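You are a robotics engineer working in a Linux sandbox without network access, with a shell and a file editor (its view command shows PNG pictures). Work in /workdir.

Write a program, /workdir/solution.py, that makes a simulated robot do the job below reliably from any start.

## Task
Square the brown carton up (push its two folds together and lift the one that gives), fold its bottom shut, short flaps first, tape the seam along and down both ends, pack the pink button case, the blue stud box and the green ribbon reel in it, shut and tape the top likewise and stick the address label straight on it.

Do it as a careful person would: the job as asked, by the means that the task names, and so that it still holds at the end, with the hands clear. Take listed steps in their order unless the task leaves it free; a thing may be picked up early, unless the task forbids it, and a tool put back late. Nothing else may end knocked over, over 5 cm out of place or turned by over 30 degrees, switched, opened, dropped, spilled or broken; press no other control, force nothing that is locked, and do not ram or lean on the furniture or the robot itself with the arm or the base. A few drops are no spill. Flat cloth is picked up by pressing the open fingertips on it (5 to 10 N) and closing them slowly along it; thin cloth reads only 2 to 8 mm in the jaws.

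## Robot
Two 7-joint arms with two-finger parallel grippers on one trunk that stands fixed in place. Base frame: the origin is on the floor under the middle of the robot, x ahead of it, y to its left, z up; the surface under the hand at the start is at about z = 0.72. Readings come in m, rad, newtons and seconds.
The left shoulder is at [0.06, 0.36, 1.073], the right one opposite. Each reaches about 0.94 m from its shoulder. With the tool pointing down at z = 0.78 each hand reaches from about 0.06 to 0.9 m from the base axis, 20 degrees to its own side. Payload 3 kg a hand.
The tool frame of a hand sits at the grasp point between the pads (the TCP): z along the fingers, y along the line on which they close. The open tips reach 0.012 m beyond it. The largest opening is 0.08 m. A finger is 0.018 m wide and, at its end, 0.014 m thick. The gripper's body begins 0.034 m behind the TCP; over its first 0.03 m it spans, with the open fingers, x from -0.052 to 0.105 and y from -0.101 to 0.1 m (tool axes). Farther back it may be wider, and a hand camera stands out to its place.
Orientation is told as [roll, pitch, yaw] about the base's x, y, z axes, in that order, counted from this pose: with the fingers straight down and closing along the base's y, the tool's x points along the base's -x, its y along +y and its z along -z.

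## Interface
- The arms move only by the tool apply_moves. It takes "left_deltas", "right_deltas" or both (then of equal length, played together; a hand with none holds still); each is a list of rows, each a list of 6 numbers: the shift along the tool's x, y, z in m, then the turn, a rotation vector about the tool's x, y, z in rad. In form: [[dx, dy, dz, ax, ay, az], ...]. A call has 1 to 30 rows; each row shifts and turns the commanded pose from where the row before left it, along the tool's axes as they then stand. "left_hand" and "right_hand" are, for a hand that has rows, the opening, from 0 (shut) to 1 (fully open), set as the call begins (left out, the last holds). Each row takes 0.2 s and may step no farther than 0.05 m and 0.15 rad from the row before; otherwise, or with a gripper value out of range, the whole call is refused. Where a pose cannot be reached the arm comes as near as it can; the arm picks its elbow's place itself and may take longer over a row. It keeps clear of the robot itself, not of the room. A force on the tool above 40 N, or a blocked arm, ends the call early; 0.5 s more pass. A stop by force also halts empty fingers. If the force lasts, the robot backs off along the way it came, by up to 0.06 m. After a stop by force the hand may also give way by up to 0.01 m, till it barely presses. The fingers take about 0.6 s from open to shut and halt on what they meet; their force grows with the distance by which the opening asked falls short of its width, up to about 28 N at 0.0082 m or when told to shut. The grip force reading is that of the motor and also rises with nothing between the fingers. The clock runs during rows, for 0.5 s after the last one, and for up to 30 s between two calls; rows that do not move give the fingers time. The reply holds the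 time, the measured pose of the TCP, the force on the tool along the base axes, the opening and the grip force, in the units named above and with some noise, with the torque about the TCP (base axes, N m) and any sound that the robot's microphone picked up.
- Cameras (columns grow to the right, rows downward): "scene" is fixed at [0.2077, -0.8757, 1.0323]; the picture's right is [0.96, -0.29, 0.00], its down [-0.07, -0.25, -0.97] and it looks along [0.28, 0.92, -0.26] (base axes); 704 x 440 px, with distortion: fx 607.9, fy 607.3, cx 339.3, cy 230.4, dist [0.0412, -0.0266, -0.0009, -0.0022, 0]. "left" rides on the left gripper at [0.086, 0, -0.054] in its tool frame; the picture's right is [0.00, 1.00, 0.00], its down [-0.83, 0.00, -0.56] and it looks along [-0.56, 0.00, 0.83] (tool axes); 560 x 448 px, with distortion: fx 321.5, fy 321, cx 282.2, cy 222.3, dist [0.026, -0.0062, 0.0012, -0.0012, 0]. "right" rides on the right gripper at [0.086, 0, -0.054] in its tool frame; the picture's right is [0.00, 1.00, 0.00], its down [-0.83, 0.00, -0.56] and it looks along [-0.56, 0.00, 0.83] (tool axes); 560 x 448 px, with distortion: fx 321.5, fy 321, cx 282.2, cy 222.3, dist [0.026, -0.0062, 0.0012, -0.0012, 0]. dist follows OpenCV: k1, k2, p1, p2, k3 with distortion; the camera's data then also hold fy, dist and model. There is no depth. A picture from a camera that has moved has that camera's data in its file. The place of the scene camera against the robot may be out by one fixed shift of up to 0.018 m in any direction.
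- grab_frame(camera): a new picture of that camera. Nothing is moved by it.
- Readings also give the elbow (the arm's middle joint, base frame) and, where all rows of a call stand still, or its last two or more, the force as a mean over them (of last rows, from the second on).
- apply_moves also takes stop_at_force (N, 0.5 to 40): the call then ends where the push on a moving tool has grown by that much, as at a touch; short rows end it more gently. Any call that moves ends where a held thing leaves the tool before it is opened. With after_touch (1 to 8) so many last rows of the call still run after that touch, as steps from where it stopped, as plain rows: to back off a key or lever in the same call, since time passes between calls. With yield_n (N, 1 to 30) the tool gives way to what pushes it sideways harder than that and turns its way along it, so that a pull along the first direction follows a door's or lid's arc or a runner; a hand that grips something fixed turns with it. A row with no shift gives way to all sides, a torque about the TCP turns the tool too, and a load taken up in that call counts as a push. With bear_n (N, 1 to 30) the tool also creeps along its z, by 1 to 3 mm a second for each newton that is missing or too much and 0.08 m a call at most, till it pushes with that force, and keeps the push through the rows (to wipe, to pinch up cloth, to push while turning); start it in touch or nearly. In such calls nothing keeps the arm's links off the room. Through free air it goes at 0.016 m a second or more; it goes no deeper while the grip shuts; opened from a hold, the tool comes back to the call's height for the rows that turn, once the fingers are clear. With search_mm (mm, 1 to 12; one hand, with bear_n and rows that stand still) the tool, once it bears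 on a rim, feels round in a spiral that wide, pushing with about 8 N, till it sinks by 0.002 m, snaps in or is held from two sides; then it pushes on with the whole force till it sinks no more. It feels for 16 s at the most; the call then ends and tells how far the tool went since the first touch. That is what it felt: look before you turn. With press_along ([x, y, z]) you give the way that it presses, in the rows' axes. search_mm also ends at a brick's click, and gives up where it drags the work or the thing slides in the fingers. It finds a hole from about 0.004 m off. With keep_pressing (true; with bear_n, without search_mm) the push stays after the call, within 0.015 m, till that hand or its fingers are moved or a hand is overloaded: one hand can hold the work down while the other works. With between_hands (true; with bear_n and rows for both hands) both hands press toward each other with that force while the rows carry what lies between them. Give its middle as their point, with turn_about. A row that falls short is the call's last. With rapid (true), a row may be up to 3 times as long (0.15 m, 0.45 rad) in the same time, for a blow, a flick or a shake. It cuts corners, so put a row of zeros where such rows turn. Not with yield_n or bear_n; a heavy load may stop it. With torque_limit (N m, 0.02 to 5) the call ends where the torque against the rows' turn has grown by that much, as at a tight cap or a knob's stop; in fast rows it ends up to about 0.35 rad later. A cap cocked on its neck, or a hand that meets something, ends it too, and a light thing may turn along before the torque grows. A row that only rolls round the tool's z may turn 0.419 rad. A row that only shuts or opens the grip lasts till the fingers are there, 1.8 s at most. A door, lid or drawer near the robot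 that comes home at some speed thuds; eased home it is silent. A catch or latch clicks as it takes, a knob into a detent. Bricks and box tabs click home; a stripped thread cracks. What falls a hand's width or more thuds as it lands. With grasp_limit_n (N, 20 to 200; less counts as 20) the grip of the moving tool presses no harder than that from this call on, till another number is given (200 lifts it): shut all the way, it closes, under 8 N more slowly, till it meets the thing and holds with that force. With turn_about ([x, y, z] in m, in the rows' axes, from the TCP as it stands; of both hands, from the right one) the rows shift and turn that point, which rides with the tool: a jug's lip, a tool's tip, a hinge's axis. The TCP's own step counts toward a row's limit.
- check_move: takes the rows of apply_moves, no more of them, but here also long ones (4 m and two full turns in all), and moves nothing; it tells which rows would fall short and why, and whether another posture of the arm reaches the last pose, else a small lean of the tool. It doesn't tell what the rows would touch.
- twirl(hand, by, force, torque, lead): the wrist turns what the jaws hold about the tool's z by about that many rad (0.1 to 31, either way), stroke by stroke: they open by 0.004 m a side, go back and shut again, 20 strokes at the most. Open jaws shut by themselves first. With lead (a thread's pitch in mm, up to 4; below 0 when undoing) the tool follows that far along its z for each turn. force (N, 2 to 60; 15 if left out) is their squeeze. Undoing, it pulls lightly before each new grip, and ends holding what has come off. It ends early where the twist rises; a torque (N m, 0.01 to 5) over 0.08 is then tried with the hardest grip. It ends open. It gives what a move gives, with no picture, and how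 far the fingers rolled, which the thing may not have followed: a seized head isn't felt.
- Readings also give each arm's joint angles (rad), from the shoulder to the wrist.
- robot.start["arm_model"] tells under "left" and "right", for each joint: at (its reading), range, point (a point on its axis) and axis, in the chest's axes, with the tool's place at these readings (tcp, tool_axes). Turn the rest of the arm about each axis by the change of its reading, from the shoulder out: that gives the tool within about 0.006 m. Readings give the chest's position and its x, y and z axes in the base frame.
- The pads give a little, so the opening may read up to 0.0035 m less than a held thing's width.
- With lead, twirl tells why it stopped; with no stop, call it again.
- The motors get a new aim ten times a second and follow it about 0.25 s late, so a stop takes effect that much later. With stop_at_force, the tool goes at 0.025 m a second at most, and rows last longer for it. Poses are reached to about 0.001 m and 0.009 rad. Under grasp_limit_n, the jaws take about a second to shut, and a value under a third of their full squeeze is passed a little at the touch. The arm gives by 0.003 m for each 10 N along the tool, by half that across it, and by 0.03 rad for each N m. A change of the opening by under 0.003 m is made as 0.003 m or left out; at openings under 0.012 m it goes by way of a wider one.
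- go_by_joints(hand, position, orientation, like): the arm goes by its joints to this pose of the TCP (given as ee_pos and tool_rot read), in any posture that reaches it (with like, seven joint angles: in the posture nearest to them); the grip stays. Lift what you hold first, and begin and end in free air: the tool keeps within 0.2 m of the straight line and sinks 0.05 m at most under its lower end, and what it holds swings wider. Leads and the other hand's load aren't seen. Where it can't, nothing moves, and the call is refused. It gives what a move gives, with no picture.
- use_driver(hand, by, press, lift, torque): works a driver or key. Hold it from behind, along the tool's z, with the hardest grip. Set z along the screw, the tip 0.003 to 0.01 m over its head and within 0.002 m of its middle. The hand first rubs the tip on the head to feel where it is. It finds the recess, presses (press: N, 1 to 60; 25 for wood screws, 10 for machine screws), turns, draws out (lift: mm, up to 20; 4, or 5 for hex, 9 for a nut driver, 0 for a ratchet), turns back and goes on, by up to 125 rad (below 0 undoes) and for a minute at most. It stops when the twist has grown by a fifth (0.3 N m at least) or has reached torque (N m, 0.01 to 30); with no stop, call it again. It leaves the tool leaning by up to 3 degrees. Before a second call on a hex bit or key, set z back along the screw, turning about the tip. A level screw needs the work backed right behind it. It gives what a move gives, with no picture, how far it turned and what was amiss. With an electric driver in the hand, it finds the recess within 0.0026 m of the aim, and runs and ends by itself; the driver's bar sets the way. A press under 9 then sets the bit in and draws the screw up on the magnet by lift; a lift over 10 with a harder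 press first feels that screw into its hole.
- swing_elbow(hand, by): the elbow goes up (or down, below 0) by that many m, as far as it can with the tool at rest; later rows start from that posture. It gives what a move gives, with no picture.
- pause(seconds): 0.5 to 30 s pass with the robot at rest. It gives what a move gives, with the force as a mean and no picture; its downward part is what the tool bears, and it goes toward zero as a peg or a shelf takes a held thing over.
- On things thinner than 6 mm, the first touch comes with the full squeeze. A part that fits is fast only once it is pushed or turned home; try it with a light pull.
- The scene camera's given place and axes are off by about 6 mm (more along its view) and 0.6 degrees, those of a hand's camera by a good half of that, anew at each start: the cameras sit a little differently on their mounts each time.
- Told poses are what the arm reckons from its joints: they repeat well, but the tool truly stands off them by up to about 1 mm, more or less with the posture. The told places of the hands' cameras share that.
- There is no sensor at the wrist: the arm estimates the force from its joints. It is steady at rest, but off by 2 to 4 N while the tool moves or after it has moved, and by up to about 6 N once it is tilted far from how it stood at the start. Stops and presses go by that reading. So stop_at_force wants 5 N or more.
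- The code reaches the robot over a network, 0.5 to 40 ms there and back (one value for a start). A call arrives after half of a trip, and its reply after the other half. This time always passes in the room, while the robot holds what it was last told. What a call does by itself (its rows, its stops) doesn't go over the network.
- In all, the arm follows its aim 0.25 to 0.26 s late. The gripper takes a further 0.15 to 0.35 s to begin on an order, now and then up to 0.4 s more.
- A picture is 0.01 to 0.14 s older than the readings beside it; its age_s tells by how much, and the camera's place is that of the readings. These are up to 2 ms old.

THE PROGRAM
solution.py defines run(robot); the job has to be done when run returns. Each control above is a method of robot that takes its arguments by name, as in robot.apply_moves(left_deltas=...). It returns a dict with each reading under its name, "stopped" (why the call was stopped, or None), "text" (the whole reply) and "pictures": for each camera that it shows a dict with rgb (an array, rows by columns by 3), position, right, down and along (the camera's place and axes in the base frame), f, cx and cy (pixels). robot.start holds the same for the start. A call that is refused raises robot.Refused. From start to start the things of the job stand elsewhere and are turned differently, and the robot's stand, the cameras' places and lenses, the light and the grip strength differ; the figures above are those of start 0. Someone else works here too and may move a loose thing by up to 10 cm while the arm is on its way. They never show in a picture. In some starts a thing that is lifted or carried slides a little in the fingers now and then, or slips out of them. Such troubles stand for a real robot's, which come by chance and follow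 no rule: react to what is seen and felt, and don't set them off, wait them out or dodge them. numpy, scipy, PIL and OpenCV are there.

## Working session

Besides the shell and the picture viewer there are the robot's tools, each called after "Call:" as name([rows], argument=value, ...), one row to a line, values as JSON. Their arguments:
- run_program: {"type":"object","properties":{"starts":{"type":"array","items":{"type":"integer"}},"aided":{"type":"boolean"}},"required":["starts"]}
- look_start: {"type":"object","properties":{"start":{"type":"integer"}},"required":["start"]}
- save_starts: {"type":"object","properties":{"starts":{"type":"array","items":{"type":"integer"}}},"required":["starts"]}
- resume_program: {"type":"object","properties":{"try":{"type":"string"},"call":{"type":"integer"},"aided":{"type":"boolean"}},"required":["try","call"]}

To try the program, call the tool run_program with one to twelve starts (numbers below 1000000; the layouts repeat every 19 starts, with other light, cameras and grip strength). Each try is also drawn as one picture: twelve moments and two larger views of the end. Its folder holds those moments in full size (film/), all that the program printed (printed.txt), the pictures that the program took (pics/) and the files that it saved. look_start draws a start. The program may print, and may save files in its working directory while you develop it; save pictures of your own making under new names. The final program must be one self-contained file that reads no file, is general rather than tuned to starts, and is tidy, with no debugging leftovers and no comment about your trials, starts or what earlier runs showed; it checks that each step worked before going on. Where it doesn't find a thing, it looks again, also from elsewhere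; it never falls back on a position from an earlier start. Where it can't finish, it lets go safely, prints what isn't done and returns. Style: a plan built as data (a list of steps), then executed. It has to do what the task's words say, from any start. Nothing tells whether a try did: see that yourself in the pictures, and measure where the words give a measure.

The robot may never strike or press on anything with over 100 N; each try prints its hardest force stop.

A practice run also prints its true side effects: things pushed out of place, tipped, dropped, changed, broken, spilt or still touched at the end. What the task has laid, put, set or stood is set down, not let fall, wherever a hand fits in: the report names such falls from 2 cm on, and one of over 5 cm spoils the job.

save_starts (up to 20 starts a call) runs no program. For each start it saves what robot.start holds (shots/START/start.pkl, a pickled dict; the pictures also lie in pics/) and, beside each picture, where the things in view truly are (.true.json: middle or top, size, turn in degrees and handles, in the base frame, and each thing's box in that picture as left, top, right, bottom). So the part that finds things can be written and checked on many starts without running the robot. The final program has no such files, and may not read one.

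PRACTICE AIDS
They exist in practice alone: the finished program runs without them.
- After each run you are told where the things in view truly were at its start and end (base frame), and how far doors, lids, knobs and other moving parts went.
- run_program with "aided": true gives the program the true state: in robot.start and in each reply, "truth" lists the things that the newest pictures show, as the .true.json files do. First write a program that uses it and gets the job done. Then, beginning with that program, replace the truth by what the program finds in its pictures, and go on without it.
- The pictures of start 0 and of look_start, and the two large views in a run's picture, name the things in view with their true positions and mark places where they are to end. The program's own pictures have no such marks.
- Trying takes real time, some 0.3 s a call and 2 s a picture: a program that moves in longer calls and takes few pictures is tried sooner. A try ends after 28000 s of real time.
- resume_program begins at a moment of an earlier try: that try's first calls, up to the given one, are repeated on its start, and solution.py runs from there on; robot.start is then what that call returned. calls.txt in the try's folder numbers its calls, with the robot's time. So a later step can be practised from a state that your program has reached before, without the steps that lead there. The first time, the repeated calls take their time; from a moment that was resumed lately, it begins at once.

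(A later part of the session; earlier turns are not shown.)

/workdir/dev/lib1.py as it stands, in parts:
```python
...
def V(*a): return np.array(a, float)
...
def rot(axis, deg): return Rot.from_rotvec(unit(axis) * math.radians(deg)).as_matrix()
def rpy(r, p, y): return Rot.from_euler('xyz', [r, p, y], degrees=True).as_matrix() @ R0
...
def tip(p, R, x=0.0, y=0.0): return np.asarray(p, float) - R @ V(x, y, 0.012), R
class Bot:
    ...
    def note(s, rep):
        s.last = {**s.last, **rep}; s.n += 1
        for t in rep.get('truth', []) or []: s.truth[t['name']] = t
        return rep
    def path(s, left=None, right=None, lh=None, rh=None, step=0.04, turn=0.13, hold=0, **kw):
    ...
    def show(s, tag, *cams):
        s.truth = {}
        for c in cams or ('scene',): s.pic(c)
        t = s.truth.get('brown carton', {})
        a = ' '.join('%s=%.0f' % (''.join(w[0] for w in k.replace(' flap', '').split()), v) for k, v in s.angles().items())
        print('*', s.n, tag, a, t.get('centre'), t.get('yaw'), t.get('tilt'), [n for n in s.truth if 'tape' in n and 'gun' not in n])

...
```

```bash
cd /workdir; ls; ls dev; ls runs | tail -5; cat dev/lib1.py; cat dev/e13.py
```

```text
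dev
pics
runs
shots
solution.py
start0
cam.py
e1.py
e10.py
e11.py
e12.py
e13.py
e2.py
e3.py
e4.py
e5.py
e6.py
e7.py
e8.py
e9.py
k1.py
kin.py
last.sh
lay.py
lib0.py
lib1.py
mont.py
038_start8
039_start8
040_start8
041_start8
042_start8
import re, math, time, json, pickle, glob
import numpy as np
import cv2
from scipy.spatial.transform import Rotation as Rot
np.set_printoptions(precision=4, suppress=True, linewidth=160)
LOG = open("log.txt", "w")
def print(*a):
    LOG.write(" ".join(str(x) for x in a) + "\n"); LOG.flush()
R0 = np.diag([-1.0, 1.0, -1.0])
def V(*a): return np.array(a, float)
def unit(v):
    v = np.asarray(v, float); return v / np.linalg.norm(v)
def rot(axis, deg): return Rot.from_rotvec(unit(axis) * math.radians(deg)).as_matrix()
def rpy(r, p, y): return Rot.from_euler('xyz', [r, p, y], degrees=True).as_matrix() @ R0
def frame(z, x):
    z = unit(z); x = unit(np.asarray(x, float) - z * np.dot(x, z))
    return np.column_stack([x, np.cross(z, x), z])
def look(eye, target, xdir):
    """tool pose whose camera sits at eye and looks at target"""
    a = unit(np.asarray(target) - eye)
    C = frame(a, xdir)
    R = C @ rot([0, 1, 0], 34.1)
    return np.asarray(eye) - R @ V(0.086, 0, -0.054), R

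X, Y, Z = np.eye(3)
LIM = np.array([[-2.862, 2.862], [-1.728, 1.728], [-2.862, 2.862], [0.105, 3.037], [-2.862, 2.862], [-0.576, 3.124], [-3.648, 2.077]])
def tip(p, R, x=0.0, y=0.0): return np.asarray(p, float) - R @ V(x, y, 0.012), R
class Bot:
    def __init__(s, robot, frm=None):
        s.r = robot; s.last = robot.start; s.n = 0; s.quiet = False
        s.cmd = {h: s.pose(h) for h in ('left', 'right')}
        s.truth = {}; s.hist = {}
        if frm:
            s.hist = pickle.load(open(glob.glob('/workdir/runs/%03d_*/cmds.pkl' % frm[0])[0], 'rb')); s.n = frm[1]
            s.cmd = dict(s.hist[max(k for k in s.hist if k <= s.n)]); s.hist = {k: v for k, v in s.hist.items() if k <= s.n}
    def save(s):
        s.hist[s.n] = dict(s.cmd); pickle.dump(s.hist, open('cmds.pkl', 'wb'))
    def pose(s, h):
        return np.array(s.last[h + '_ee_pos'], float), Rot.from_euler('xyz', s.last[h + '_tool_rot']).as_matrix() @ R0
    def force(s, h): return np.array(s.last[h + '_wrist_force'])
    def note(s, rep):
        s.last = {**s.last, **rep}; s.n += 1
        for t in rep.get('truth', []) or []: s.truth[t['name']] = t
        return rep
    def path(s, left=None, right=None, lh=None, rh=None, step=0.04, turn=0.13, hold=0, **kw):
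        ways = {h: w for h, w in (('left', left), ('right', right)) if w is not None}
        n = max(len(w) for w in ways.values())
        cur = {h: s.cmd[h] for h in ways}
        seq = {h: [] for h in ways}
        for i in range(n):
            tg = {h: w[min(i, len(w) - 1)] for h, w in ways.items()}
            k = 1
            for h in ways:
                k = max(k, math.ceil(np.linalg.norm(tg[h][0] - cur[h][0]) / step - 1e-6), math.ceil(Rot.from_matrix(cur[h][1].T @ tg[h][1]).magnitude() / turn - 1e-6))
            for h in ways:
                rv = Rot.from_matrix(cur[h][1].T @ tg[h][1]).as_rotvec()
                for j in range(1, k + 1):
                    seq[h].append((cur[h][0] + (tg[h][0] - cur[h][0]) * j / k, cur[h][1] @ Rot.from_rotvec(rv * j / k).as_matrix()))
                cur[h] = tg[h]
        for h in ways: seq[h] += [seq[h][-1]] * hold
        N = len(next(iter(seq.values())))
        for a in range(0, N, 30):
            args = dict(kw)
            for h in ways:
                rows = []; p, R = s.cmd[h]
                for q, Q in seq[h][a:a + 30]:
                    rows.append([float(v) for v in np.r_[R.T @ (q - p), Rot.from_matrix(R.T @ Q).as_rotvec()]]); p, R = q, Q
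                args[h + '_deltas'] = rows; s.cmd[h] = (p, R)
            if lh is not None and 'left' in ways: args['left_hand'] = lh
            if rh is not None and 'right' in ways: args['right_hand'] = rh
            rep = s.note(s.r.apply_moves(**args))
            if rep['stopped'] or 'bear_n' in kw or 'yield_n' in kw:
                for h in ways: s.cmd[h] = s.pose(h)
            extra = [l for l in rep['text'].split('\n') if l and 'stops so far' not in l and not re.match(r'(t|left_|right_|chest|left joints|right joints)[^:]*: [-\[\d]', l)]
            if extra and not rep['stopped']:
                print('  TEXT', extra)
                if any('short' in l or 'reach' in l for l in extra):
                    for h in ways: s.cmd[h] = s.pose(h)
            s.save()
            if rep['stopped']:
                print('  STOP', s.n, rep['stopped'][:90]); break
        for h in ways:
            p, R = s.pose(h)
            e = p - s.cmd[h][0]; ea = Rot.from_matrix(R.T @ s.cmd[h][1]).magnitude(); q = np.array(rep[h+'_joint angles'])
            mg = np.minimum(q - LIM[:, 0], LIM[:, 1] - q)
            f = lambda v, k: ' '.join('%.*f' % (k, x) for x in v)
            if not s.quiet or np.linalg.norm(e) > 0.003: print(f"  [{s.n}] {h[0]} p={f(p,3)} e={f(e*1000,1)} {math.degrees(ea):.1f}d F={f(s.force(h),1)} g={rep[h+'_finger_gap']}" + (f" q={f(q,2)}" if mg.min() < 0.2 else ''))
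        return rep
    def go(s, h, p, R=None, g=None, **kw):
        R = s.cmd[h][1] if R is None else R
        return s.path(**{h: [(np.asarray(p, float), R)], h[0] + 'h': g}, **kw)
    def grip(s, h, g, n=4, **kw):
        return s.path(**{h: [s.cmd[h]], h[0] + 'h': g}, hold=n - 1, **kw)
    def joints(s, h, p, R, like=None):
        a = dict(hand=h, position=[float(v) for v in p], orientation=[float(v) for v in Rot.from_matrix(R @ R0.T).as_euler('xyz')])
        if like is not None: a['like'] = [float(v) for v in like]
        rep = s.note(s.r.go_by_joints(**a)); s.cmd[h] = s.pose(h); s.save()
        print(f"  [{s.n}] t={rep['t']:.1f} J {h} p={s.pose(h)[0]} q={rep[h+'_joint angles']} {rep['stopped']}")
        return rep
    def pic(s, cam):
        rep = s.note(s.r.grab_frame(camera=cam)); return rep['pictures'][cam]
    def angles(s):
        return {n[13:]: t['now'] for n, t in sorted(s.truth.items()) if n.startswith('brown') and 'now' in t}
    def show(s, tag, *cams):
        s.truth = {}
        for c in cams or ('scene',): s.pic(c)
        t = s.truth.get('brown carton', {})
        a = ' '.join('%s=%.0f' % (''.join(w[0] for w in k.replace(' flap', '').split()), v) for k, v in s.angles().items())
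        print('*', s.n, tag, a, t.get('centre'), t.get('yaw'), t.get('tilt'), [n for n in s.truth if 'tape' in n and 'gun' not in n])

def palm(point, n, e, lean, cam=1, off=0.0):
    """fingertips on a wall: n into the wall, e up in the wall, wrist leaning toward e"""
    l = math.radians(lean); k = e * math.cos(l) + n * math.sin(l); s = 0.009 * np.sign(lean)
    return tip(point + s * (e - k) - n * off, frame(n * math.cos(l) - e * math.sin(l), cam * k))
def box_pose(b):
    """centre of the wall tube and its axes (x toward the top, y toward the left wall, z toward the back wall)"""
    T = b.truth; g = lambda n, k='centre': np.array(T['brown carton ' + n][k])
    print({n[13:]: (t['centre'], t.get('axis')) for n, t in T.items() if n.startswith('brown carton') and 'wall' in n})
def run(robot):
    b = Bot(robot, (40, 113)); b.quiet = True
    c = V(0.435, -0.1025, 0.883); Rc = rot(Z, 2.2)
    def S(sg, u, w): return tip(c + Rc @ V(0, sg * (0.105 - u), w), Rc @ rpy(0, 0, 0), 0, -sg * 0.055)
    def go(L, tag=None, **kw):
        b.path(left=[S(1, *x) for x in L], right=[S(-1, *x) for x in L], **kw)
        if tag: b.show((tag, b.last['t']), 'left')
    for T in (3, 6, 12, 24, 60, 120):
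        go([(0.035, 0.0), (0.032, -0.025)], 'deep', step=0.01)
        for k in range(math.ceil(T / 30)): b.note(robot.pause(seconds=min(T, 30)))
        go([(0.04, 0.0), (0.04, 0.035)], 'rel', step=0.012, hold=1)
    b.note(robot.pause(seconds=30)); b.show('later', 'left')
```

```bash
cd /workdir; cat dev/e9.py; cat dev/e11.py; cat dev/e12.py; cat dev/e5.py
```

```text
def run(robot):
    b = Bot(robot, (24, 63))
    c0 = V(0.364, -0.1035, 0.7935); R0c = rot(Z, 2.2)
    g = V(-0.025, 0, 0.027)
    def both(c, ph, off):
        R = R0c @ rot(Y, ph); e = R @ rot(Y, -25) @ Z
        return [palm(c + R @ (g + V(0, sg * 0.1085, 0)), -sg * R[:, 1], e, 12, 1, off) for sg in (1, -1)]
    def seq(L): return dict(left=[x[0] for x in L], right=[x[1] for x in L])
    up = lambda d: V(0, 0, d)
    def st(tag):
        print(tag, b.last['t'], b.force('left'), b.force('right')); return b.force('left')[1] - b.force('right')[1] > 14
    def mv(c, ph, off=-0.006, **kw): b.path(**seq([both(c, ph, off)]), **kw)
    def ctr(ph, h): return c0 + up(0.118 * math.sin(math.radians(ph)) + 0.0735 * math.cos(math.radians(ph)) - 0.0735 + h) + X * 0.07 * ph / 90
    b.path(**seq([both(c0, 0, 0.015)]), lh=0.5, rh=0.5, hold=2)
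    mv(c0, 0, step=0.003, hold=1); st('squeeze'); b.show(0, 'left', 'right', 'scene')
    b.path(**seq([both(ctr(ph, 0.012), ph, -0.006) for ph in range(0, 91, 5)]), step=0.01, turn=0.07, hold=1); st('turned')
    b.show(90, 'left', 'right', 'scene')
    mv(ctr(90, 0), 90, step=0.003, hold=1); mv(ctr(90, 0), 90, 0.02, step=0.003); b.show('free', 'left', 'right', 'scene'); box_pose(b)
def square(b, c, Rc):
    W = lambda a, u, z: c + Rc @ V(a, u, z)
    def L(u, z, tilt): return tip(W(0, u, z), Rc @ rot(X, -tilt) @ rpy(0, 0, -90), -0.009)
    def Rr(u, z, tilt): return tip(W(0, u, z), Rc @ rot(X, tilt) @ rpy(0, 0, -90), 0.009)
    def arc(a, r, off=0.0, tilt=20):
        t = math.radians(a); return Rr(-0.105 - r * math.cos(t) - off * math.sin(t), 0.0035 + r * math.sin(t) - off * math.cos(t), tilt)
    b.path(left=[L(0.115, 0.15, 8), L(0.115, 0.02, 8)], right=[Rr(-0.256, 0.15, 20), Rr(-0.256, 0.02, 20)], lh=0.6, rh=0.6)
    b.path(left=[L(0.115, 0.004, 8)], right=[Rr(-0.256, 0.0084, 20)], step=0.005, hold=1)
    b.path(left=[L(0.100, 0.002, 8)], right=[Rr(-0.240, 0.008, 20)], step=0.004, hold=1); print(b.force('left'), b.force('right'))
    b.path(left=[L(0.100, 0.003, 8), L(0.101, 0.003, 8), L(0.103, 0.004, 8), L(0.105, 0.004, 8)], right=[arc(5, 0.135), arc(10, 0.136), arc(20, 0.139), arc(30, 0.140)], step=0.004, hold=1); b.show(30, 'right')
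    b.path(left=[L(0.104, 0.009, 22)], right=[arc(40, 0.140)], step=0.004, hold=1); b.show(40, 'right')
    b.path(left=[L(0.108, 0.009, 22)], right=[arc(a, 0.14) for a in (50, 60, 70, 80, 90)], step=0.006, hold=1); b.show(90, 'right', 'scene')
    b.path(left=[L(0.112, 0.02, 22), L(0.16, 0.25, 0)], hold=1)
    b.path(right=[arc(a, 0.138, 0, 20 - (a - 90) / 3) for a in (100, 110, 120, 130, 134)], step=0.006, hold=1); b.show(135, 'right', 'scene')
    b.path(right=[arc(a, 0.16, 0, 5) for a in (125, 105, 90)] + [arc(90, 0.25, 0, 5)], step=0.01, hold=3); b.show('back', 'right', 'scene')
def run(robot):
    b = Bot(robot); b.quiet = True
    b.show('start', 'left', 'right', 'scene'); t = b.truth['brown carton']
    square(b, V(*t['centre'][:2], 0.72), rot(Z, t['yaw'] + 90))
    t = b.truth['brown carton']; R0c = rot(Z, t['yaw'] + 90); c0 = V(*t['centre'][:2], 0.72 + 0.105) - Y * 0.005
    def both(c, ph, off):
        R = R0c @ rot(Y, ph); e = R @ rot(Y, -45) @ Z
        return [palm(c + R @ V(0, sg * 0.1085, 0), -sg * R[:, 1], e, 20, 1, off) for sg in (1, -1)]
    def seq(L): return dict(left=[x[0] for x in L], right=[x[1] for x in L])
    up = lambda d: V(0, 0, d)
    b.go('right', c0 + V(0.05, -0.2, 0.2), rpy(0, 0, -60)); b.go('left', c0 + V(0.05, 0.2, 0.2))
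    P = both(c0 + up(0.12) + X * 0.05, 45, 0.05)
    b.joints('right', *P[1], like=[-0.38, 0.08, 0.54, 2.6, 1.67, 0.72, -0.01]); b.path(left=[P[0]])
    b.path(**seq([both(c0 + up(0.03), 0, 0.03), both(c0, 0, 0.015)]), lh=0.6, rh=0.6)
    def st(tag):
        print(tag, b.last['t'], b.force('left'), b.force('right')); return b.force('left')[1] - b.force('right')[1] > 16
    def mv(c, ph, **kw):
        q = globals()['print']; globals()['print'] = lambda *a: None
        b.path(**seq([both(c, ph, -0.006)]), **kw); globals()['print'] = q
    mv(c0, 0, step=0.003, hold=1); st('squeeze')
    mv(c0 + up(0.065), 0, step=0.01, hold=1); st('up')
    for ph in (10, 20, 30, 45, 60, 75, 90):
        mv(c0 + up(0.065) + X * ph / 3000, ph, turn=0.07, hold=1)
        if not st(('ph', ph)): break
    b.show(ph, 'left', 'right', 'scene'); box_pose(b)
def square(b, c, Rc):
    W = lambda a, u, z: c + Rc @ V(a, u, z)
    def L(u, z, tilt): return tip(W(0, u, z), Rc @ rot(X, -tilt) @ rpy(0, 0, -90), -0.009)
    def Rr(u, z, tilt): return tip(W(0, u, z), Rc @ rot(X, tilt) @ rpy(0, 0, -90), 0.009)
    def arc(a, r, off=0.0, tilt=20):
        t = math.radians(a); return Rr(-0.105 - r * math.cos(t) - off * math.sin(t), 0.0035 + r * math.sin(t) - off * math.cos(t), tilt)
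    b.path(left=[L(0.115, 0.15, 8), L(0.115, 0.02, 8)], right=[Rr(-0.256, 0.15, 20), Rr(-0.256, 0.02, 20)], lh=0.6, rh=0.6)
    b.path(left=[L(0.115, 0.004, 8)], right=[Rr(-0.256, 0.0084, 20)], step=0.005, hold=1)
    b.path(left=[L(0.100, 0.002, 8)], right=[Rr(-0.240, 0.008, 20)], step=0.004, hold=1); print(b.force('left'), b.force('right'))
    b.path(left=[L(0.100, 0.003, 8), L(0.101, 0.003, 8), L(0.103, 0.004, 8), L(0.105, 0.004, 8)], right=[arc(5, 0.135), arc(10, 0.136), arc(20, 0.139), arc(30, 0.140)], step=0.004, hold=1); b.show(30, 'right')
    b.path(left=[L(0.104, 0.009, 22)], right=[arc(40, 0.140)], step=0.004, hold=1); b.show(40, 'right')
    b.path(left=[L(0.108, 0.009, 22)], right=[arc(a, 0.14) for a in (50, 60, 70, 80, 90)], step=0.006, hold=1); b.show(90, 'right', 'scene')
    b.path(left=[L(0.112, 0.02, 22), L(0.16, 0.25, 0)], hold=1)
    b.path(right=[arc(a, 0.138, 0, 20 - (a - 90) / 3) for a in (100, 110, 120, 130, 134)], step=0.006, hold=1); b.show(135, 'right', 'scene')
    b.path(right=[arc(a, 0.16, 0, 5) for a in (125, 105, 90)] + [arc(90, 0.25, 0, 5)], step=0.01, hold=3); b.show('back', 'right', 'scene')
def run(robot):
    b = Bot(robot); b.quiet = True
    b.show('start', 'left', 'right', 'scene'); t = b.truth['brown carton']
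    c = V(*t['centre'][:2], 0.72); Rc = rot(Z, t['yaw'] + 90); g = V(*b.truth['red tape gun']['centre'][:2], 0.72)
    c2 = V(0.37, g[1] + 0.345, 0.72)
    def hands(c, Rc, z): return dict(left=[tip(c + Rc @ V(0, 0.05, z - 0.003), Rc @ rpy(0, 0, -90))], right=[tip(c + Rc @ V(0, -0.2, z), Rc @ rpy(0, 0, -90))])
    b.path(**hands(c, Rc, 0.15), lh=0.6, rh=0.6); b.path(**hands(c, Rc, 0.03)); b.path(**hands(c, Rc, 0.009), step=0.005)
    b.path(**hands(c2, np.eye(3), 0.009), step=0.01, turn=0.04); b.path(**hands(c2, np.eye(3), 0.12)); b.show('dragged', 'left', 'right'); print(c2); t = b.truth['brown carton']
    square(b, V(*t['centre'][:2], 0.72), rot(Z, t['yaw'] + 90))
    t = b.truth['brown carton']; R0c = rot(Z, t['yaw'] + 90); c0 = V(*t['centre'][:2], 0.72 + 0.105) - Y * 0.005
    def both(c, ph, off):
        R = R0c @ rot(Y, ph); e = R @ rot(Y, -45) @ Z
        return [palm(c + R @ V(0, sg * 0.1085, 0), -sg * R[:, 1], e, 20, 1, off) for sg in (1, -1)]
    def seq(L): return dict(left=[x[0] for x in L], right=[x[1] for x in L])
    up = lambda d: V(0, 0, d)
    b.go('right', c0 + V(0.05, -0.2, 0.2), rpy(0, 0, -60)); b.go('left', c0 + V(0.05, 0.2, 0.2))
    P = both(c0 + up(0.12) + X * 0.05, 45, 0.05)
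    b.joints('right', *P[1], like=[-0.38, 0.08, 0.54, 2.6, 1.67, 0.72, -0.01]); b.path(left=[P[0]])
    b.path(**seq([both(c0 + up(0.03), 0, 0.03), both(c0, 0, 0.015)]), lh=0.6, rh=0.6)
    def st(tag):
        print(tag, b.last['t'], b.force('left'), b.force('right')); return b.force('left')[1] - b.force('right')[1] > 16
    def mv(c, ph, **kw):
        q = globals()['print']; globals()['print'] = lambda *a: None
        b.path(**seq([both(c, ph, -0.006)]), **kw); globals()['print'] = q
    mv(c0, 0, step=0.003, hold=1); st('squeeze')
    mv(c0 + up(0.065), 0, step=0.01, hold=1); st('up')
    for ph in (10, 20, 30, 45, 60, 75, 90):
        mv(c0 + up(0.065) + X * ph / 3000, ph, turn=0.07, hold=1)
        if not st(('ph', ph)): break
    b.show(ph, 'left', 'right', 'scene'); box_pose(b)
def run(robot):
    b = Bot(robot)
    gp = V(-0.182, 0.033, 0); Rt = R0.copy()     # tool pose in the gun frame
    def tool(o, R): return o + R @ gp, R @ Rt
    def upright(beta): return rot([0,0,1],2.2) @ rot([0, 1, 0], beta) @ rot([1, 0, 0], 90)
    def rep(tag):
        print('   ', tag, b.last['right_wrist_torque'], [l for l in b.last['text'].split('\n') if 'sound' in l or 'hear' in l])
        b.show(tag, 'left'); print('   ', [n for n in b.truth if 'tape' in n])
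    Y = lambda x: -0.006 + (x - 0.362) * 0.038
    p, R = look(V(0.38, 0.22, 0.92), V(0.38, 0, 0.73), V(0, 1, -1))
    b.go('left', V(0.45, 0.25, 1.0), R); b.go('left', p, R)
    b.path(right=[tool(V(0.375, Y(0.375), 0.79), upright(80))], hold=2); rep('over')
    b.path(right=[tool(V(0.375, Y(0.375), 0.75), upright(80))], hold=2)
    b.path(right=[tool(V(0.375, Y(0.375), 0.7395), upright(80))], step=0.004, hold=4); rep('press')
    b.path(right=[tool(V(0.35, Y(0.35), 0.7395), upright(80))], step=0.004); rep('drag')
    b.path(right=[tool(V(0.30, Y(0.30), 0.7395), upright(80))], step=0.004); rep('drag')
    b.path(right=[tool(V(0.30, Y(0.30), 0.78), upright(80))], step=0.004); rep('lift')
```

View /workdir/runs/042_start8/film.png

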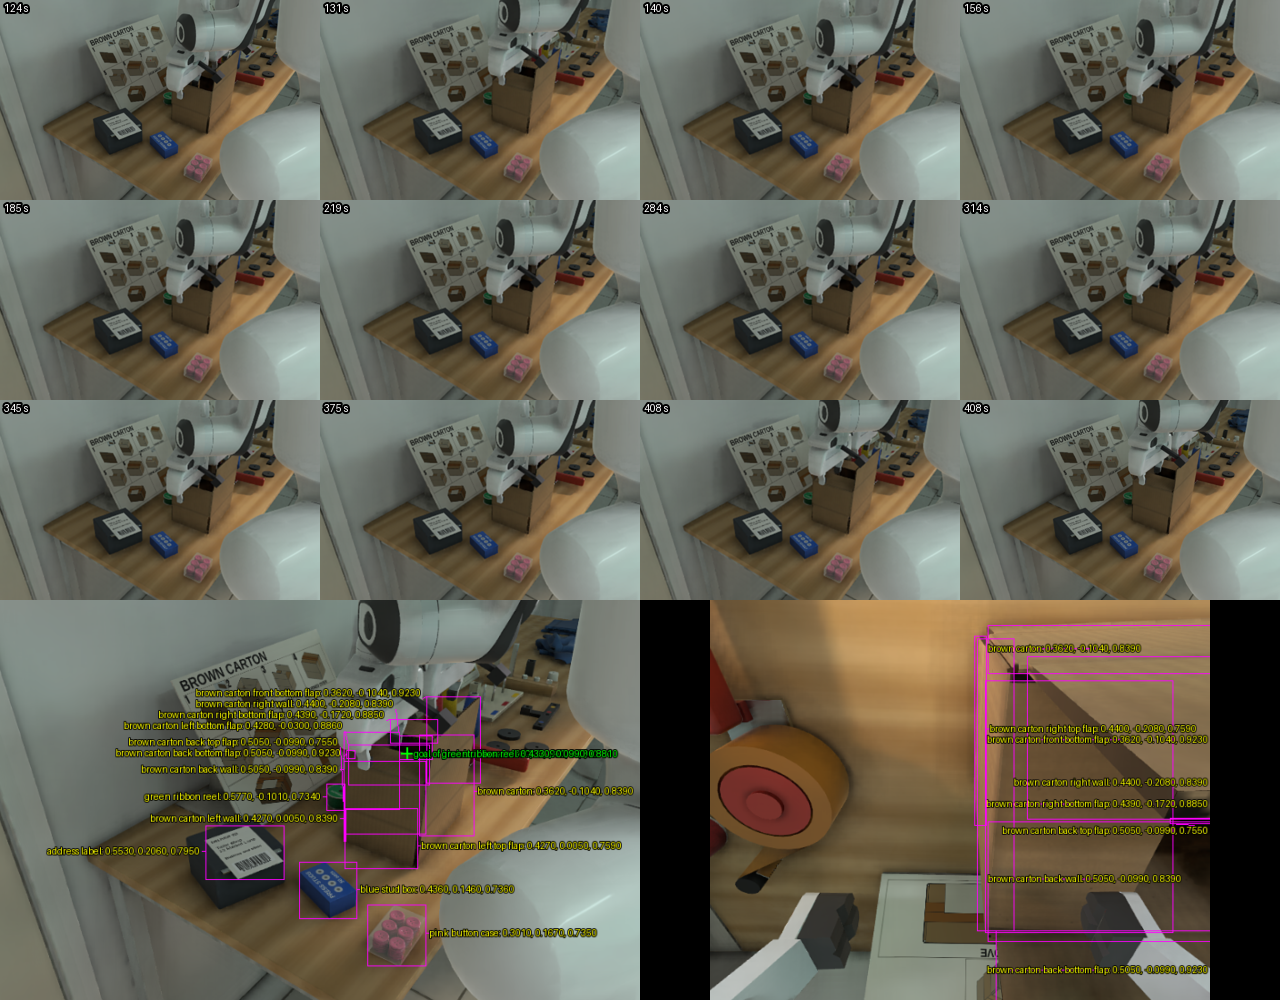

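```bash
cd /workdir; cat dev/e10.py; cat dev/kin.py; cat dev/k1.py; cat dev/cam.py; cat dev/mont.py; ls start0/pics; tail -5 runs/042_start8/calls.txt | cut -c1-300; cat runs/042_start8/log.txt
```

```text
def square(b, c, Rc, show=False):
    W = lambda a, u, z: c + Rc @ V(a, u, z)
    def L(u, z, tilt): return tip(W(0, u, z), Rc @ rot(X, -tilt) @ rpy(0, 0, -90), -0.009)
    def Rr(u, z, tilt): return tip(W(0, u, z), Rc @ rot(X, tilt) @ rpy(0, 0, -90), 0.009)
    def arc(a, r, off=0.0, tilt=20):
        t = math.radians(a); return Rr(-0.105 - r * math.cos(t) - off * math.sin(t), 0.0035 + r * math.sin(t) - off * math.cos(t), tilt)
    b.path(left=[L(0.115, 0.15, 8), L(0.115, 0.02, 8)], right=[Rr(-0.256, 0.15, 20), Rr(-0.256, 0.02, 20)], lh=0.6, rh=0.6)
    b.path(left=[L(0.115, 0.004, 8)], right=[Rr(-0.256, 0.0084, 20)], step=0.005, hold=1)
    b.path(left=[L(0.097, 0.002, 8)], right=[Rr(-0.237, 0.008, 20)], step=0.004, hold=1)
    b.path(left=[L(0.098, 0.003, 8), L(0.100, 0.003, 8), L(0.103, 0.004, 8), L(0.105, 0.004, 8)], right=[arc(5, 0.133), arc(10, 0.135), arc(20, 0.139), arc(30, 0.140)], step=0.004, hold=1)
    b.path(left=[L(0.104, 0.009, 22)], right=[arc(40, 0.140)], step=0.004, hold=1); b.show(40, 'right')
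    b.path(left=[L(0.108, 0.009, 22)], right=[arc(50, 0.135, 0.002), arc(60, 0.13, 0.0035), arc(75, 0.13, 0.0035), arc(90, 0.13, 0.0035)], step=0.006, hold=1); b.show(90, 'right', 'scene')
    b.path(left=[L(0.112, 0.02, 22), L(0.16, 0.25, 0)], hold=1); b.show('left away', 'right', 'scene')
    for a in (100, 110, 120, 130, 135):
        b.path(right=[arc(a, 0.13, 0.0035, 20 - (a - 90) / 2)], step=0.006, hold=1); b.show(a, 'right', 'scene')
    b.path(right=[arc(a, 0.13, 0.0035, 20 - max(0, a - 90) / 2) for a in (120, 105, 90, 75, 60)], step=0.01, hold=3); b.show('back', 'right', 'scene')
def run(robot):
    b = Bot(robot); b.quiet = True
    square(b, V(0.363, -0.041, 0.72), rot(Z, 2.2))
import pickle, math, numpy as np
from scipy.spatial.transform import Rotation as Rot
np.set_printoptions(precision=3, suppress=True, linewidth=160)
R0 = np.diag([-1.0, 1.0, -1.0])
def V(*a): return np.array(a, float)
def unit(v):
    v = np.asarray(v, float); return v / np.linalg.norm(v)
def rot(axis, deg): return Rot.from_rotvec(unit(axis) * math.radians(deg)).as_matrix()
def rpy(r, p, y): return Rot.from_euler('xyz', [r, p, y], degrees=True).as_matrix() @ R0
def frame(z, x):
    z = unit(z); x = unit(np.asarray(x, float) - z * np.dot(x, z))
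    return np.column_stack([x, np.cross(z, x), z])
X, Y, Z = np.eye(3)
def rodr(a, t):
    K = np.array([[0, -a[2], a[1]], [a[2], 0, -a[0]], [-a[1], a[0], 0]])
    return np.eye(3) + math.sin(t) * K + (1 - math.cos(t)) * K @ K
class Arm:
    def __init__(s, m, chest=V(0, 0, 1.073)):
        s.at = np.array(m['at']); s.lim = np.array(m['range']); s.pt = np.array(m['point']) + chest
        s.ax = np.array([unit(a) for a in m['axis']]); s.tcp = np.array(m['tcp']) + chest; s.R = np.array(m['tool_axes']).T
    def fk(s, q):
        R = np.eye(3); t = np.zeros(3); P = []; A = []
        for i in range(7):
            P.append(R @ s.pt[i] + t); A.append(R @ s.ax[i])
            Q = rodr(s.ax[i], q[i] - s.at[i]); t = t + R @ (s.pt[i] - Q @ s.pt[i]); R = R @ Q
        return R @ s.tcp + t, R @ s.R, np.array(P), np.array(A)
    def ik(s, p, R, q, it=60, center=0.0):
        q = np.array(q, float)
        for _ in range(it):
            c, C, P, A = s.fk(q)
            e = np.r_[p - c, 0.3 * Rot.from_matrix(R @ C.T).as_rotvec()]
            J = np.vstack([np.cross(A, c - P).T, 0.3 * A.T])
            Ji = J.T @ np.linalg.inv(J @ J.T + 1e-4 * np.eye(6))
            d = Ji @ e
            if center:
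                mid = s.lim.mean(1); half = (s.lim[:, 1] - s.lim[:, 0]) / 2; g = -((q - mid) / half) ** 5
                d = d + center * (g - Ji @ J @ g)
            elif np.linalg.norm(e) < 1e-4: break
            m = np.abs(d).max()
            q = np.clip(q + d * min(1, 0.3 / (m + 1e-9)), s.lim[:, 0], s.lim[:, 1])
        c, C, P, A = s.fk(q)
        return q, np.linalg.norm(np.r_[p - c, 0.3 * Rot.from_matrix(R @ C.T).as_rotvec()])
    def margin(s, q): return min((q - s.lim[:, 0]).min(), (s.lim[:, 1] - q).min())
_m = pickle.load(open('/workdir/shots/8/start.pkl', 'rb'))['arm_model']
ARM = {h: Arm(_m[h]) for h in _m}
HOME = {'left': V(0.4, 0.1, 0.1, 2.4, 0, 0.8, 0.3), 'right': V(0.2, 0.1, 0.0, 2.4, 0, 0.8, 0.2)}
def track(h, poses, q=None, center=0.0, show=True):
    a = ARM[h]; q = HOME[h] if q is None else q; p, R = a.fk(q)[:2]; out = []
    for p2, R2 in poses:
        rv = Rot.from_matrix(R.T @ R2).as_rotvec(); n = int(max(np.linalg.norm(p2 - p) / 0.03, np.linalg.norm(rv) / 0.12)) + 1
        for k in range(1, n + 1): q, e = a.ik(p + (p2 - p) * k / n, R @ Rot.from_rotvec(rv * k / n).as_matrix(), q, it=15, center=center)
        p, R = p2, R2; P = a.fk(q)[2]; out.append((q, e))
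        if show: print(h[0], p, 'q', np.round(q, 2), 'e %.4f m %.2f' % (e, a.margin(q)), 'elbow', P[3], 'wrist', P[5])
    return out
if __name__ == '__main__':
    a = ARM['right']; print(a.fk([0.391, 0.08, -0.302, 2.553, 1.662, 1.546, -0.19])[:2])
    print(ARM['left'].fk([0.321, 0.161, 0.363, 2.525, 1.442, 0.419, -2.246])[0])
    for cen in (0, 0.1):
      for h, sg in (('left', 1), ('right', -1)):
        for t in (50, 90):
            print(h, t, cen)
            ps = [(V(0.47, -0.2 + sg * 0.12, 0.87), rot(Y, ph) @ rot(X, -sg * t) @ rpy(0, 0, -90)) for ph in (0, 45, 90, 45, 0, -45, -90)]
            track(h, ps, center=cen)
from kin import *
import sys
def gun_tool(o, Rg, psi, gx=-0.182):
    return o + Rg @ V(gx, 0.033, 0), Rg @ rot(Y, -psi) @ R0
def tape(c, gam, top, psi):
    Rz = rot(Z, 90 - gam)   # travel -x turned
    up = lambda b: Rz @ rot(Y, b) @ rot(X, 90)
    P = lambda s, z: V(c[0], c[1], z) + Rz @ V(s, 0, 0)
    return [gun_tool(P(0.121, top + 0.05), up(90), psi), gun_tool(P(0.121, top - 0.05), up(115), psi), gun_tool(P(0.11, top + 0.012), up(115), psi), gun_tool(P(0, top + 0.012), up(80), psi),
            gun_tool(P(-0.11, top + 0.012), up(30), psi), gun_tool(P(-0.121, top - 0.05), up(30), psi), gun_tool(P(-0.121, top - 0.05), up(60), psi)]
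for lx, ly in ((0.73, -0.11), (0.84, -0.31), (0.73, -0.31)):
  for gam in (0, 25, 45):
    for psi in (0, 25):
      for top in (0.82,):
        c = V(lx - 0.30, ly)
        ps = tape(c, gam, top, psi)
        o = track('right', [(V(0.5, -0.35, 1.05), rpy(0, 0, 0))] + ps, show=False, center=0.03)[1:]
        a = ARM['right']
        W = np.array([a.fk(q)[2][5] for q, e in o])
        # clearance of wrist point to the leaflet plane
        n = unit([-0.265, 0, 0.193]); cl = (W - V(lx - 0.096, 0, 0.72)) @ n
        Q = np.array([q for q, e in o])
        print(lx, ly, 'gam', gam, 'psi', psi, 'err %.3f' % max(e for q, e in o), 'margin %.2f' % min(a.margin(q) for q, e in o), 'leaf %.3f' % cl.min(), 'q5', Q[:, 4].min().round(2), Q[:, 4].max().round(2), 'q6', Q[:, 5].min().round(2), Q[:, 5].max().round(2), 'q7', Q[:, 6].min().round(2), Q[:, 6].max().round(2), 'q4', Q[:, 3].max().round(2))
import json, cv2, numpy as np
def load(f):
    c=json.load(open(f.replace('.png','.json'))); c['rgb']=cv2.imread(f)[...,::-1].copy()
    for k in ('position','right','down','along','dist'): c[k]=np.array(c[k],float)
    return c
def project(c,P):
    d=np.asarray(P,float)-c['position']
    z=d@c['along']; x=d@c['right']/z; y=d@c['down']/z
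    k1,k2,p1,p2,k3=c['dist']; r2=x*x+y*y; s=1+r2*(k1+r2*(k2+r2*k3))
    return np.stack([c['f']*(x*s+2*p1*x*y+p2*(r2+2*x*x))+c['cx'],c['fy']*(y*s+p1*(r2+2*y*y)+2*p2*x*y)+c['cy']],-1)
def ray(c,uv):
    K=np.array([[c['f'],0,c['cx']],[0,c['fy'],c['cy']],[0,0,1]])
    q=cv2.undistortPoints(np.asarray(uv,float).reshape(-1,1,2),K,c['dist']).reshape(-1,2)
    return q[:,:1]*c['right']+q[:,1:]*c['down']+c['along']
def onz(c,uv,z):
    r=ray(c,uv); return c['position']+r*((z-c['position'][2])/r[:,2:])
def tri(cs,uvs):
    A=np.zeros((3,3));b=np.zeros(3)
    for c,uv in zip(cs,uvs):
        r=ray(c,uv)[0]; r/=np.linalg.norm(r); M=np.eye(3)-np.outer(r,r); A+=M; b+=M@c['position']
    return np.linalg.solve(A,b)
def rect(c,o,u,v,w,h,res,grid=0.01):
    U,W=np.meshgrid(np.arange(int(w/res))*res,np.arange(int(h/res))*res)
    P=np.array(o)+U[...,None]*np.array(u)+W[...,None]*np.array(v)
    m=project(c,P).astype(np.float32)
    im=cv2.remap(c['rgb'][...,::-1].copy(),m[...,0],m[...,1],cv2.INTER_CUBIC)
    if grid:
        g=int(round(grid/res)); im[::g,::3]=(0,255,255); im[::3,::g]=(0,255,255)
    return im
import sys,cv2,numpy as np
# mont.py out cols scale files...
out,cols,sc=sys.argv[1],int(sys.argv[2]),float(sys.argv[3])
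ims=[]
for f in sys.argv[4:]:
    im=cv2.imread(f); im=cv2.resize(im,None,fx=sc,fy=sc,interpolation=cv2.INTER_CUBIC if sc>1 else cv2.INTER_AREA)
    cv2.putText(im,f.split('/')[-1],(4,14),0,0.5,(0,255,255),1); ims.append(im)
h=max(i.shape[0] for i in ims); w=max(i.shape[1] for i in ims)
n=-(-len(ims)//cols)
M=np.zeros((n*h,cols*w,3),np.uint8)
for k,i in enumerate(ims): M[k//cols*h:k//cols*h+i.shape[0],k%cols*w:k%cols*w+i.shape[1]]=i
cv2.imwrite(out,M)
000_left.json
000_left.png
000_right.json
000_right.png
000_scene.json
000_scene.png
145 375.5 s pause
146 377.4 s apply_moves
147 377.4 s grab_frame
148 407.9 s pause
149 407.9 s grab_frame
* 115 ('deep', 126.0) bt=1 bw=91 fb=0 ft=1 lb=143 lt=-0 lw=89 rb=144 rt=-0 rw=89 [0.362, -0.104, 0.839] -88.0 90 []
* 118 ('rel', 131.5) bb=0 bw=91 fb=0 ft=1 lb=82 lt=-0 lw=89 rb=83 rt=-0 rw=89 [0.362, -0.104, 0.839] -87.0 90 []
* 120 ('deep', 133.4) bt=1 bw=91 fb=0 ft=1 lb=143 lt=-0 lw=89 rb=145 rt=-0 rw=89 [0.362, -0.104, 0.839] -87.0 90 []
* 123 ('rel', 141.8) bb=0 bw=91 fb=0 ft=1 lb=86 lt=-0 lw=89 rb=87 rt=-0 rw=89 [0.362, -0.104, 0.839] -87.0 90 []
* 125 ('deep', 143.8) bt=1 bw=91 fb=0 ft=1 lb=143 lt=-0 lw=89 rb=145 rt=-0 rw=89 [0.362, -0.104, 0.839] -87.0 90 []
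* 128 ('rel', 158.2) bb=0 bt=1 bw=92 fb=0 lb=86 lt=-0 lw=88 rb=88 rt=-0 rw=88 [0.362, -0.104, 0.839] -87.0 90 []
* 130 ('deep', 160.2) bt=1 bw=92 fb=0 ft=1 lb=142 lt=-0 lw=88 rb=144 rt=-0 rw=88 [0.362, -0.103, 0.839] -87.0 90 []
* 133 ('rel', 186.6) bb=0 bw=92 fb=0 ft=1 lb=86 lt=-0 lw=88 rb=88 rt=-0 rw=88 [0.362, -0.103, 0.839] -87.0 90 []
* 135 ('deep', 188.5) bt=1 bw=92 fb=0 ft=1 lb=142 lt=-0 lw=88 rb=144 rt=-0 rw=88 [0.362, -0.103, 0.839] -87.0 90 []
* 139 ('rel', 251.5) bb=0 bt=1 bw=92 fb=0 lb=86 lt=-0 lw=88 rb=88 rt=-0 rw=88 [0.362, -0.103, 0.839] -87.0 90 []
  [140] r p=0.440 -0.227 0.870 e=-0.1 3.1 0.1 0.5d F=0.7 2.8 3.2 g=0.08
* 141 ('deep', 253.4) bt=1 bw=92 fb=0 ft=1 lb=142 lt=-0 lw=88 rb=143 rt=-0 rw=88 [0.362, -0.103, 0.839] -87.0 90 []
* 147 ('rel', 377.4) bb=0 bt=1 bw=92 fb=0 lb=86 lt=-0 lw=88 rb=88 rt=-0 rw=88 [0.362, -0.104, 0.839] -87.0 90 []
* 149 later bb=0 bt=1 bw=92 fb=0 lb=86 lt=-0 lw=88 rb=88 rt=-0 rw=88 [0.362, -0.104, 0.839] -87.0 90 []
```

View /workdir/start0/pics/000_scene.png

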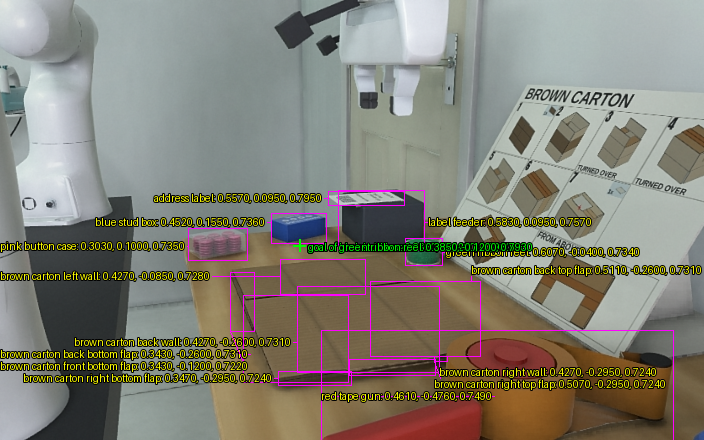

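```bash
cd /workdir/dev; cat > e14.py <<'EOF'
def run(robot):
    b = Bot(robot, (42, 147)); b.quiet = False
    c = V(0.435, -0.1025, 0.883); Rc = rot(Z, 2.2)
    def S(sg, u, w): return tip(c + Rc @ V(0, sg * (0.105 - u), w), Rc @ rpy(0, 0, 0), 0, -sg * 0.055)
    def go(L, tag=None, **kw):
        b.path(left=[S(1, *x) for x in L], right=[S(-1, *x) for x in L], **kw)
        if tag: b.show((tag, b.last['t']), 'left')
    for u, w in ((0.028, -0.03), (0.024, -0.033), (0.021, -0.033)):
        go([(0.035, 0.0), (0.032, -0.025), (u, w)], 'deep', step=0.006)
        b.note(robot.pause(seconds=8))
        go([(0.035, -0.02), (0.04, 0.0), (0.04, 0.035)], 'rel', step=0.012, hold=1)
EOF
cat lib1.py e14.py > ../solution.py
```

```text
(no output)
```

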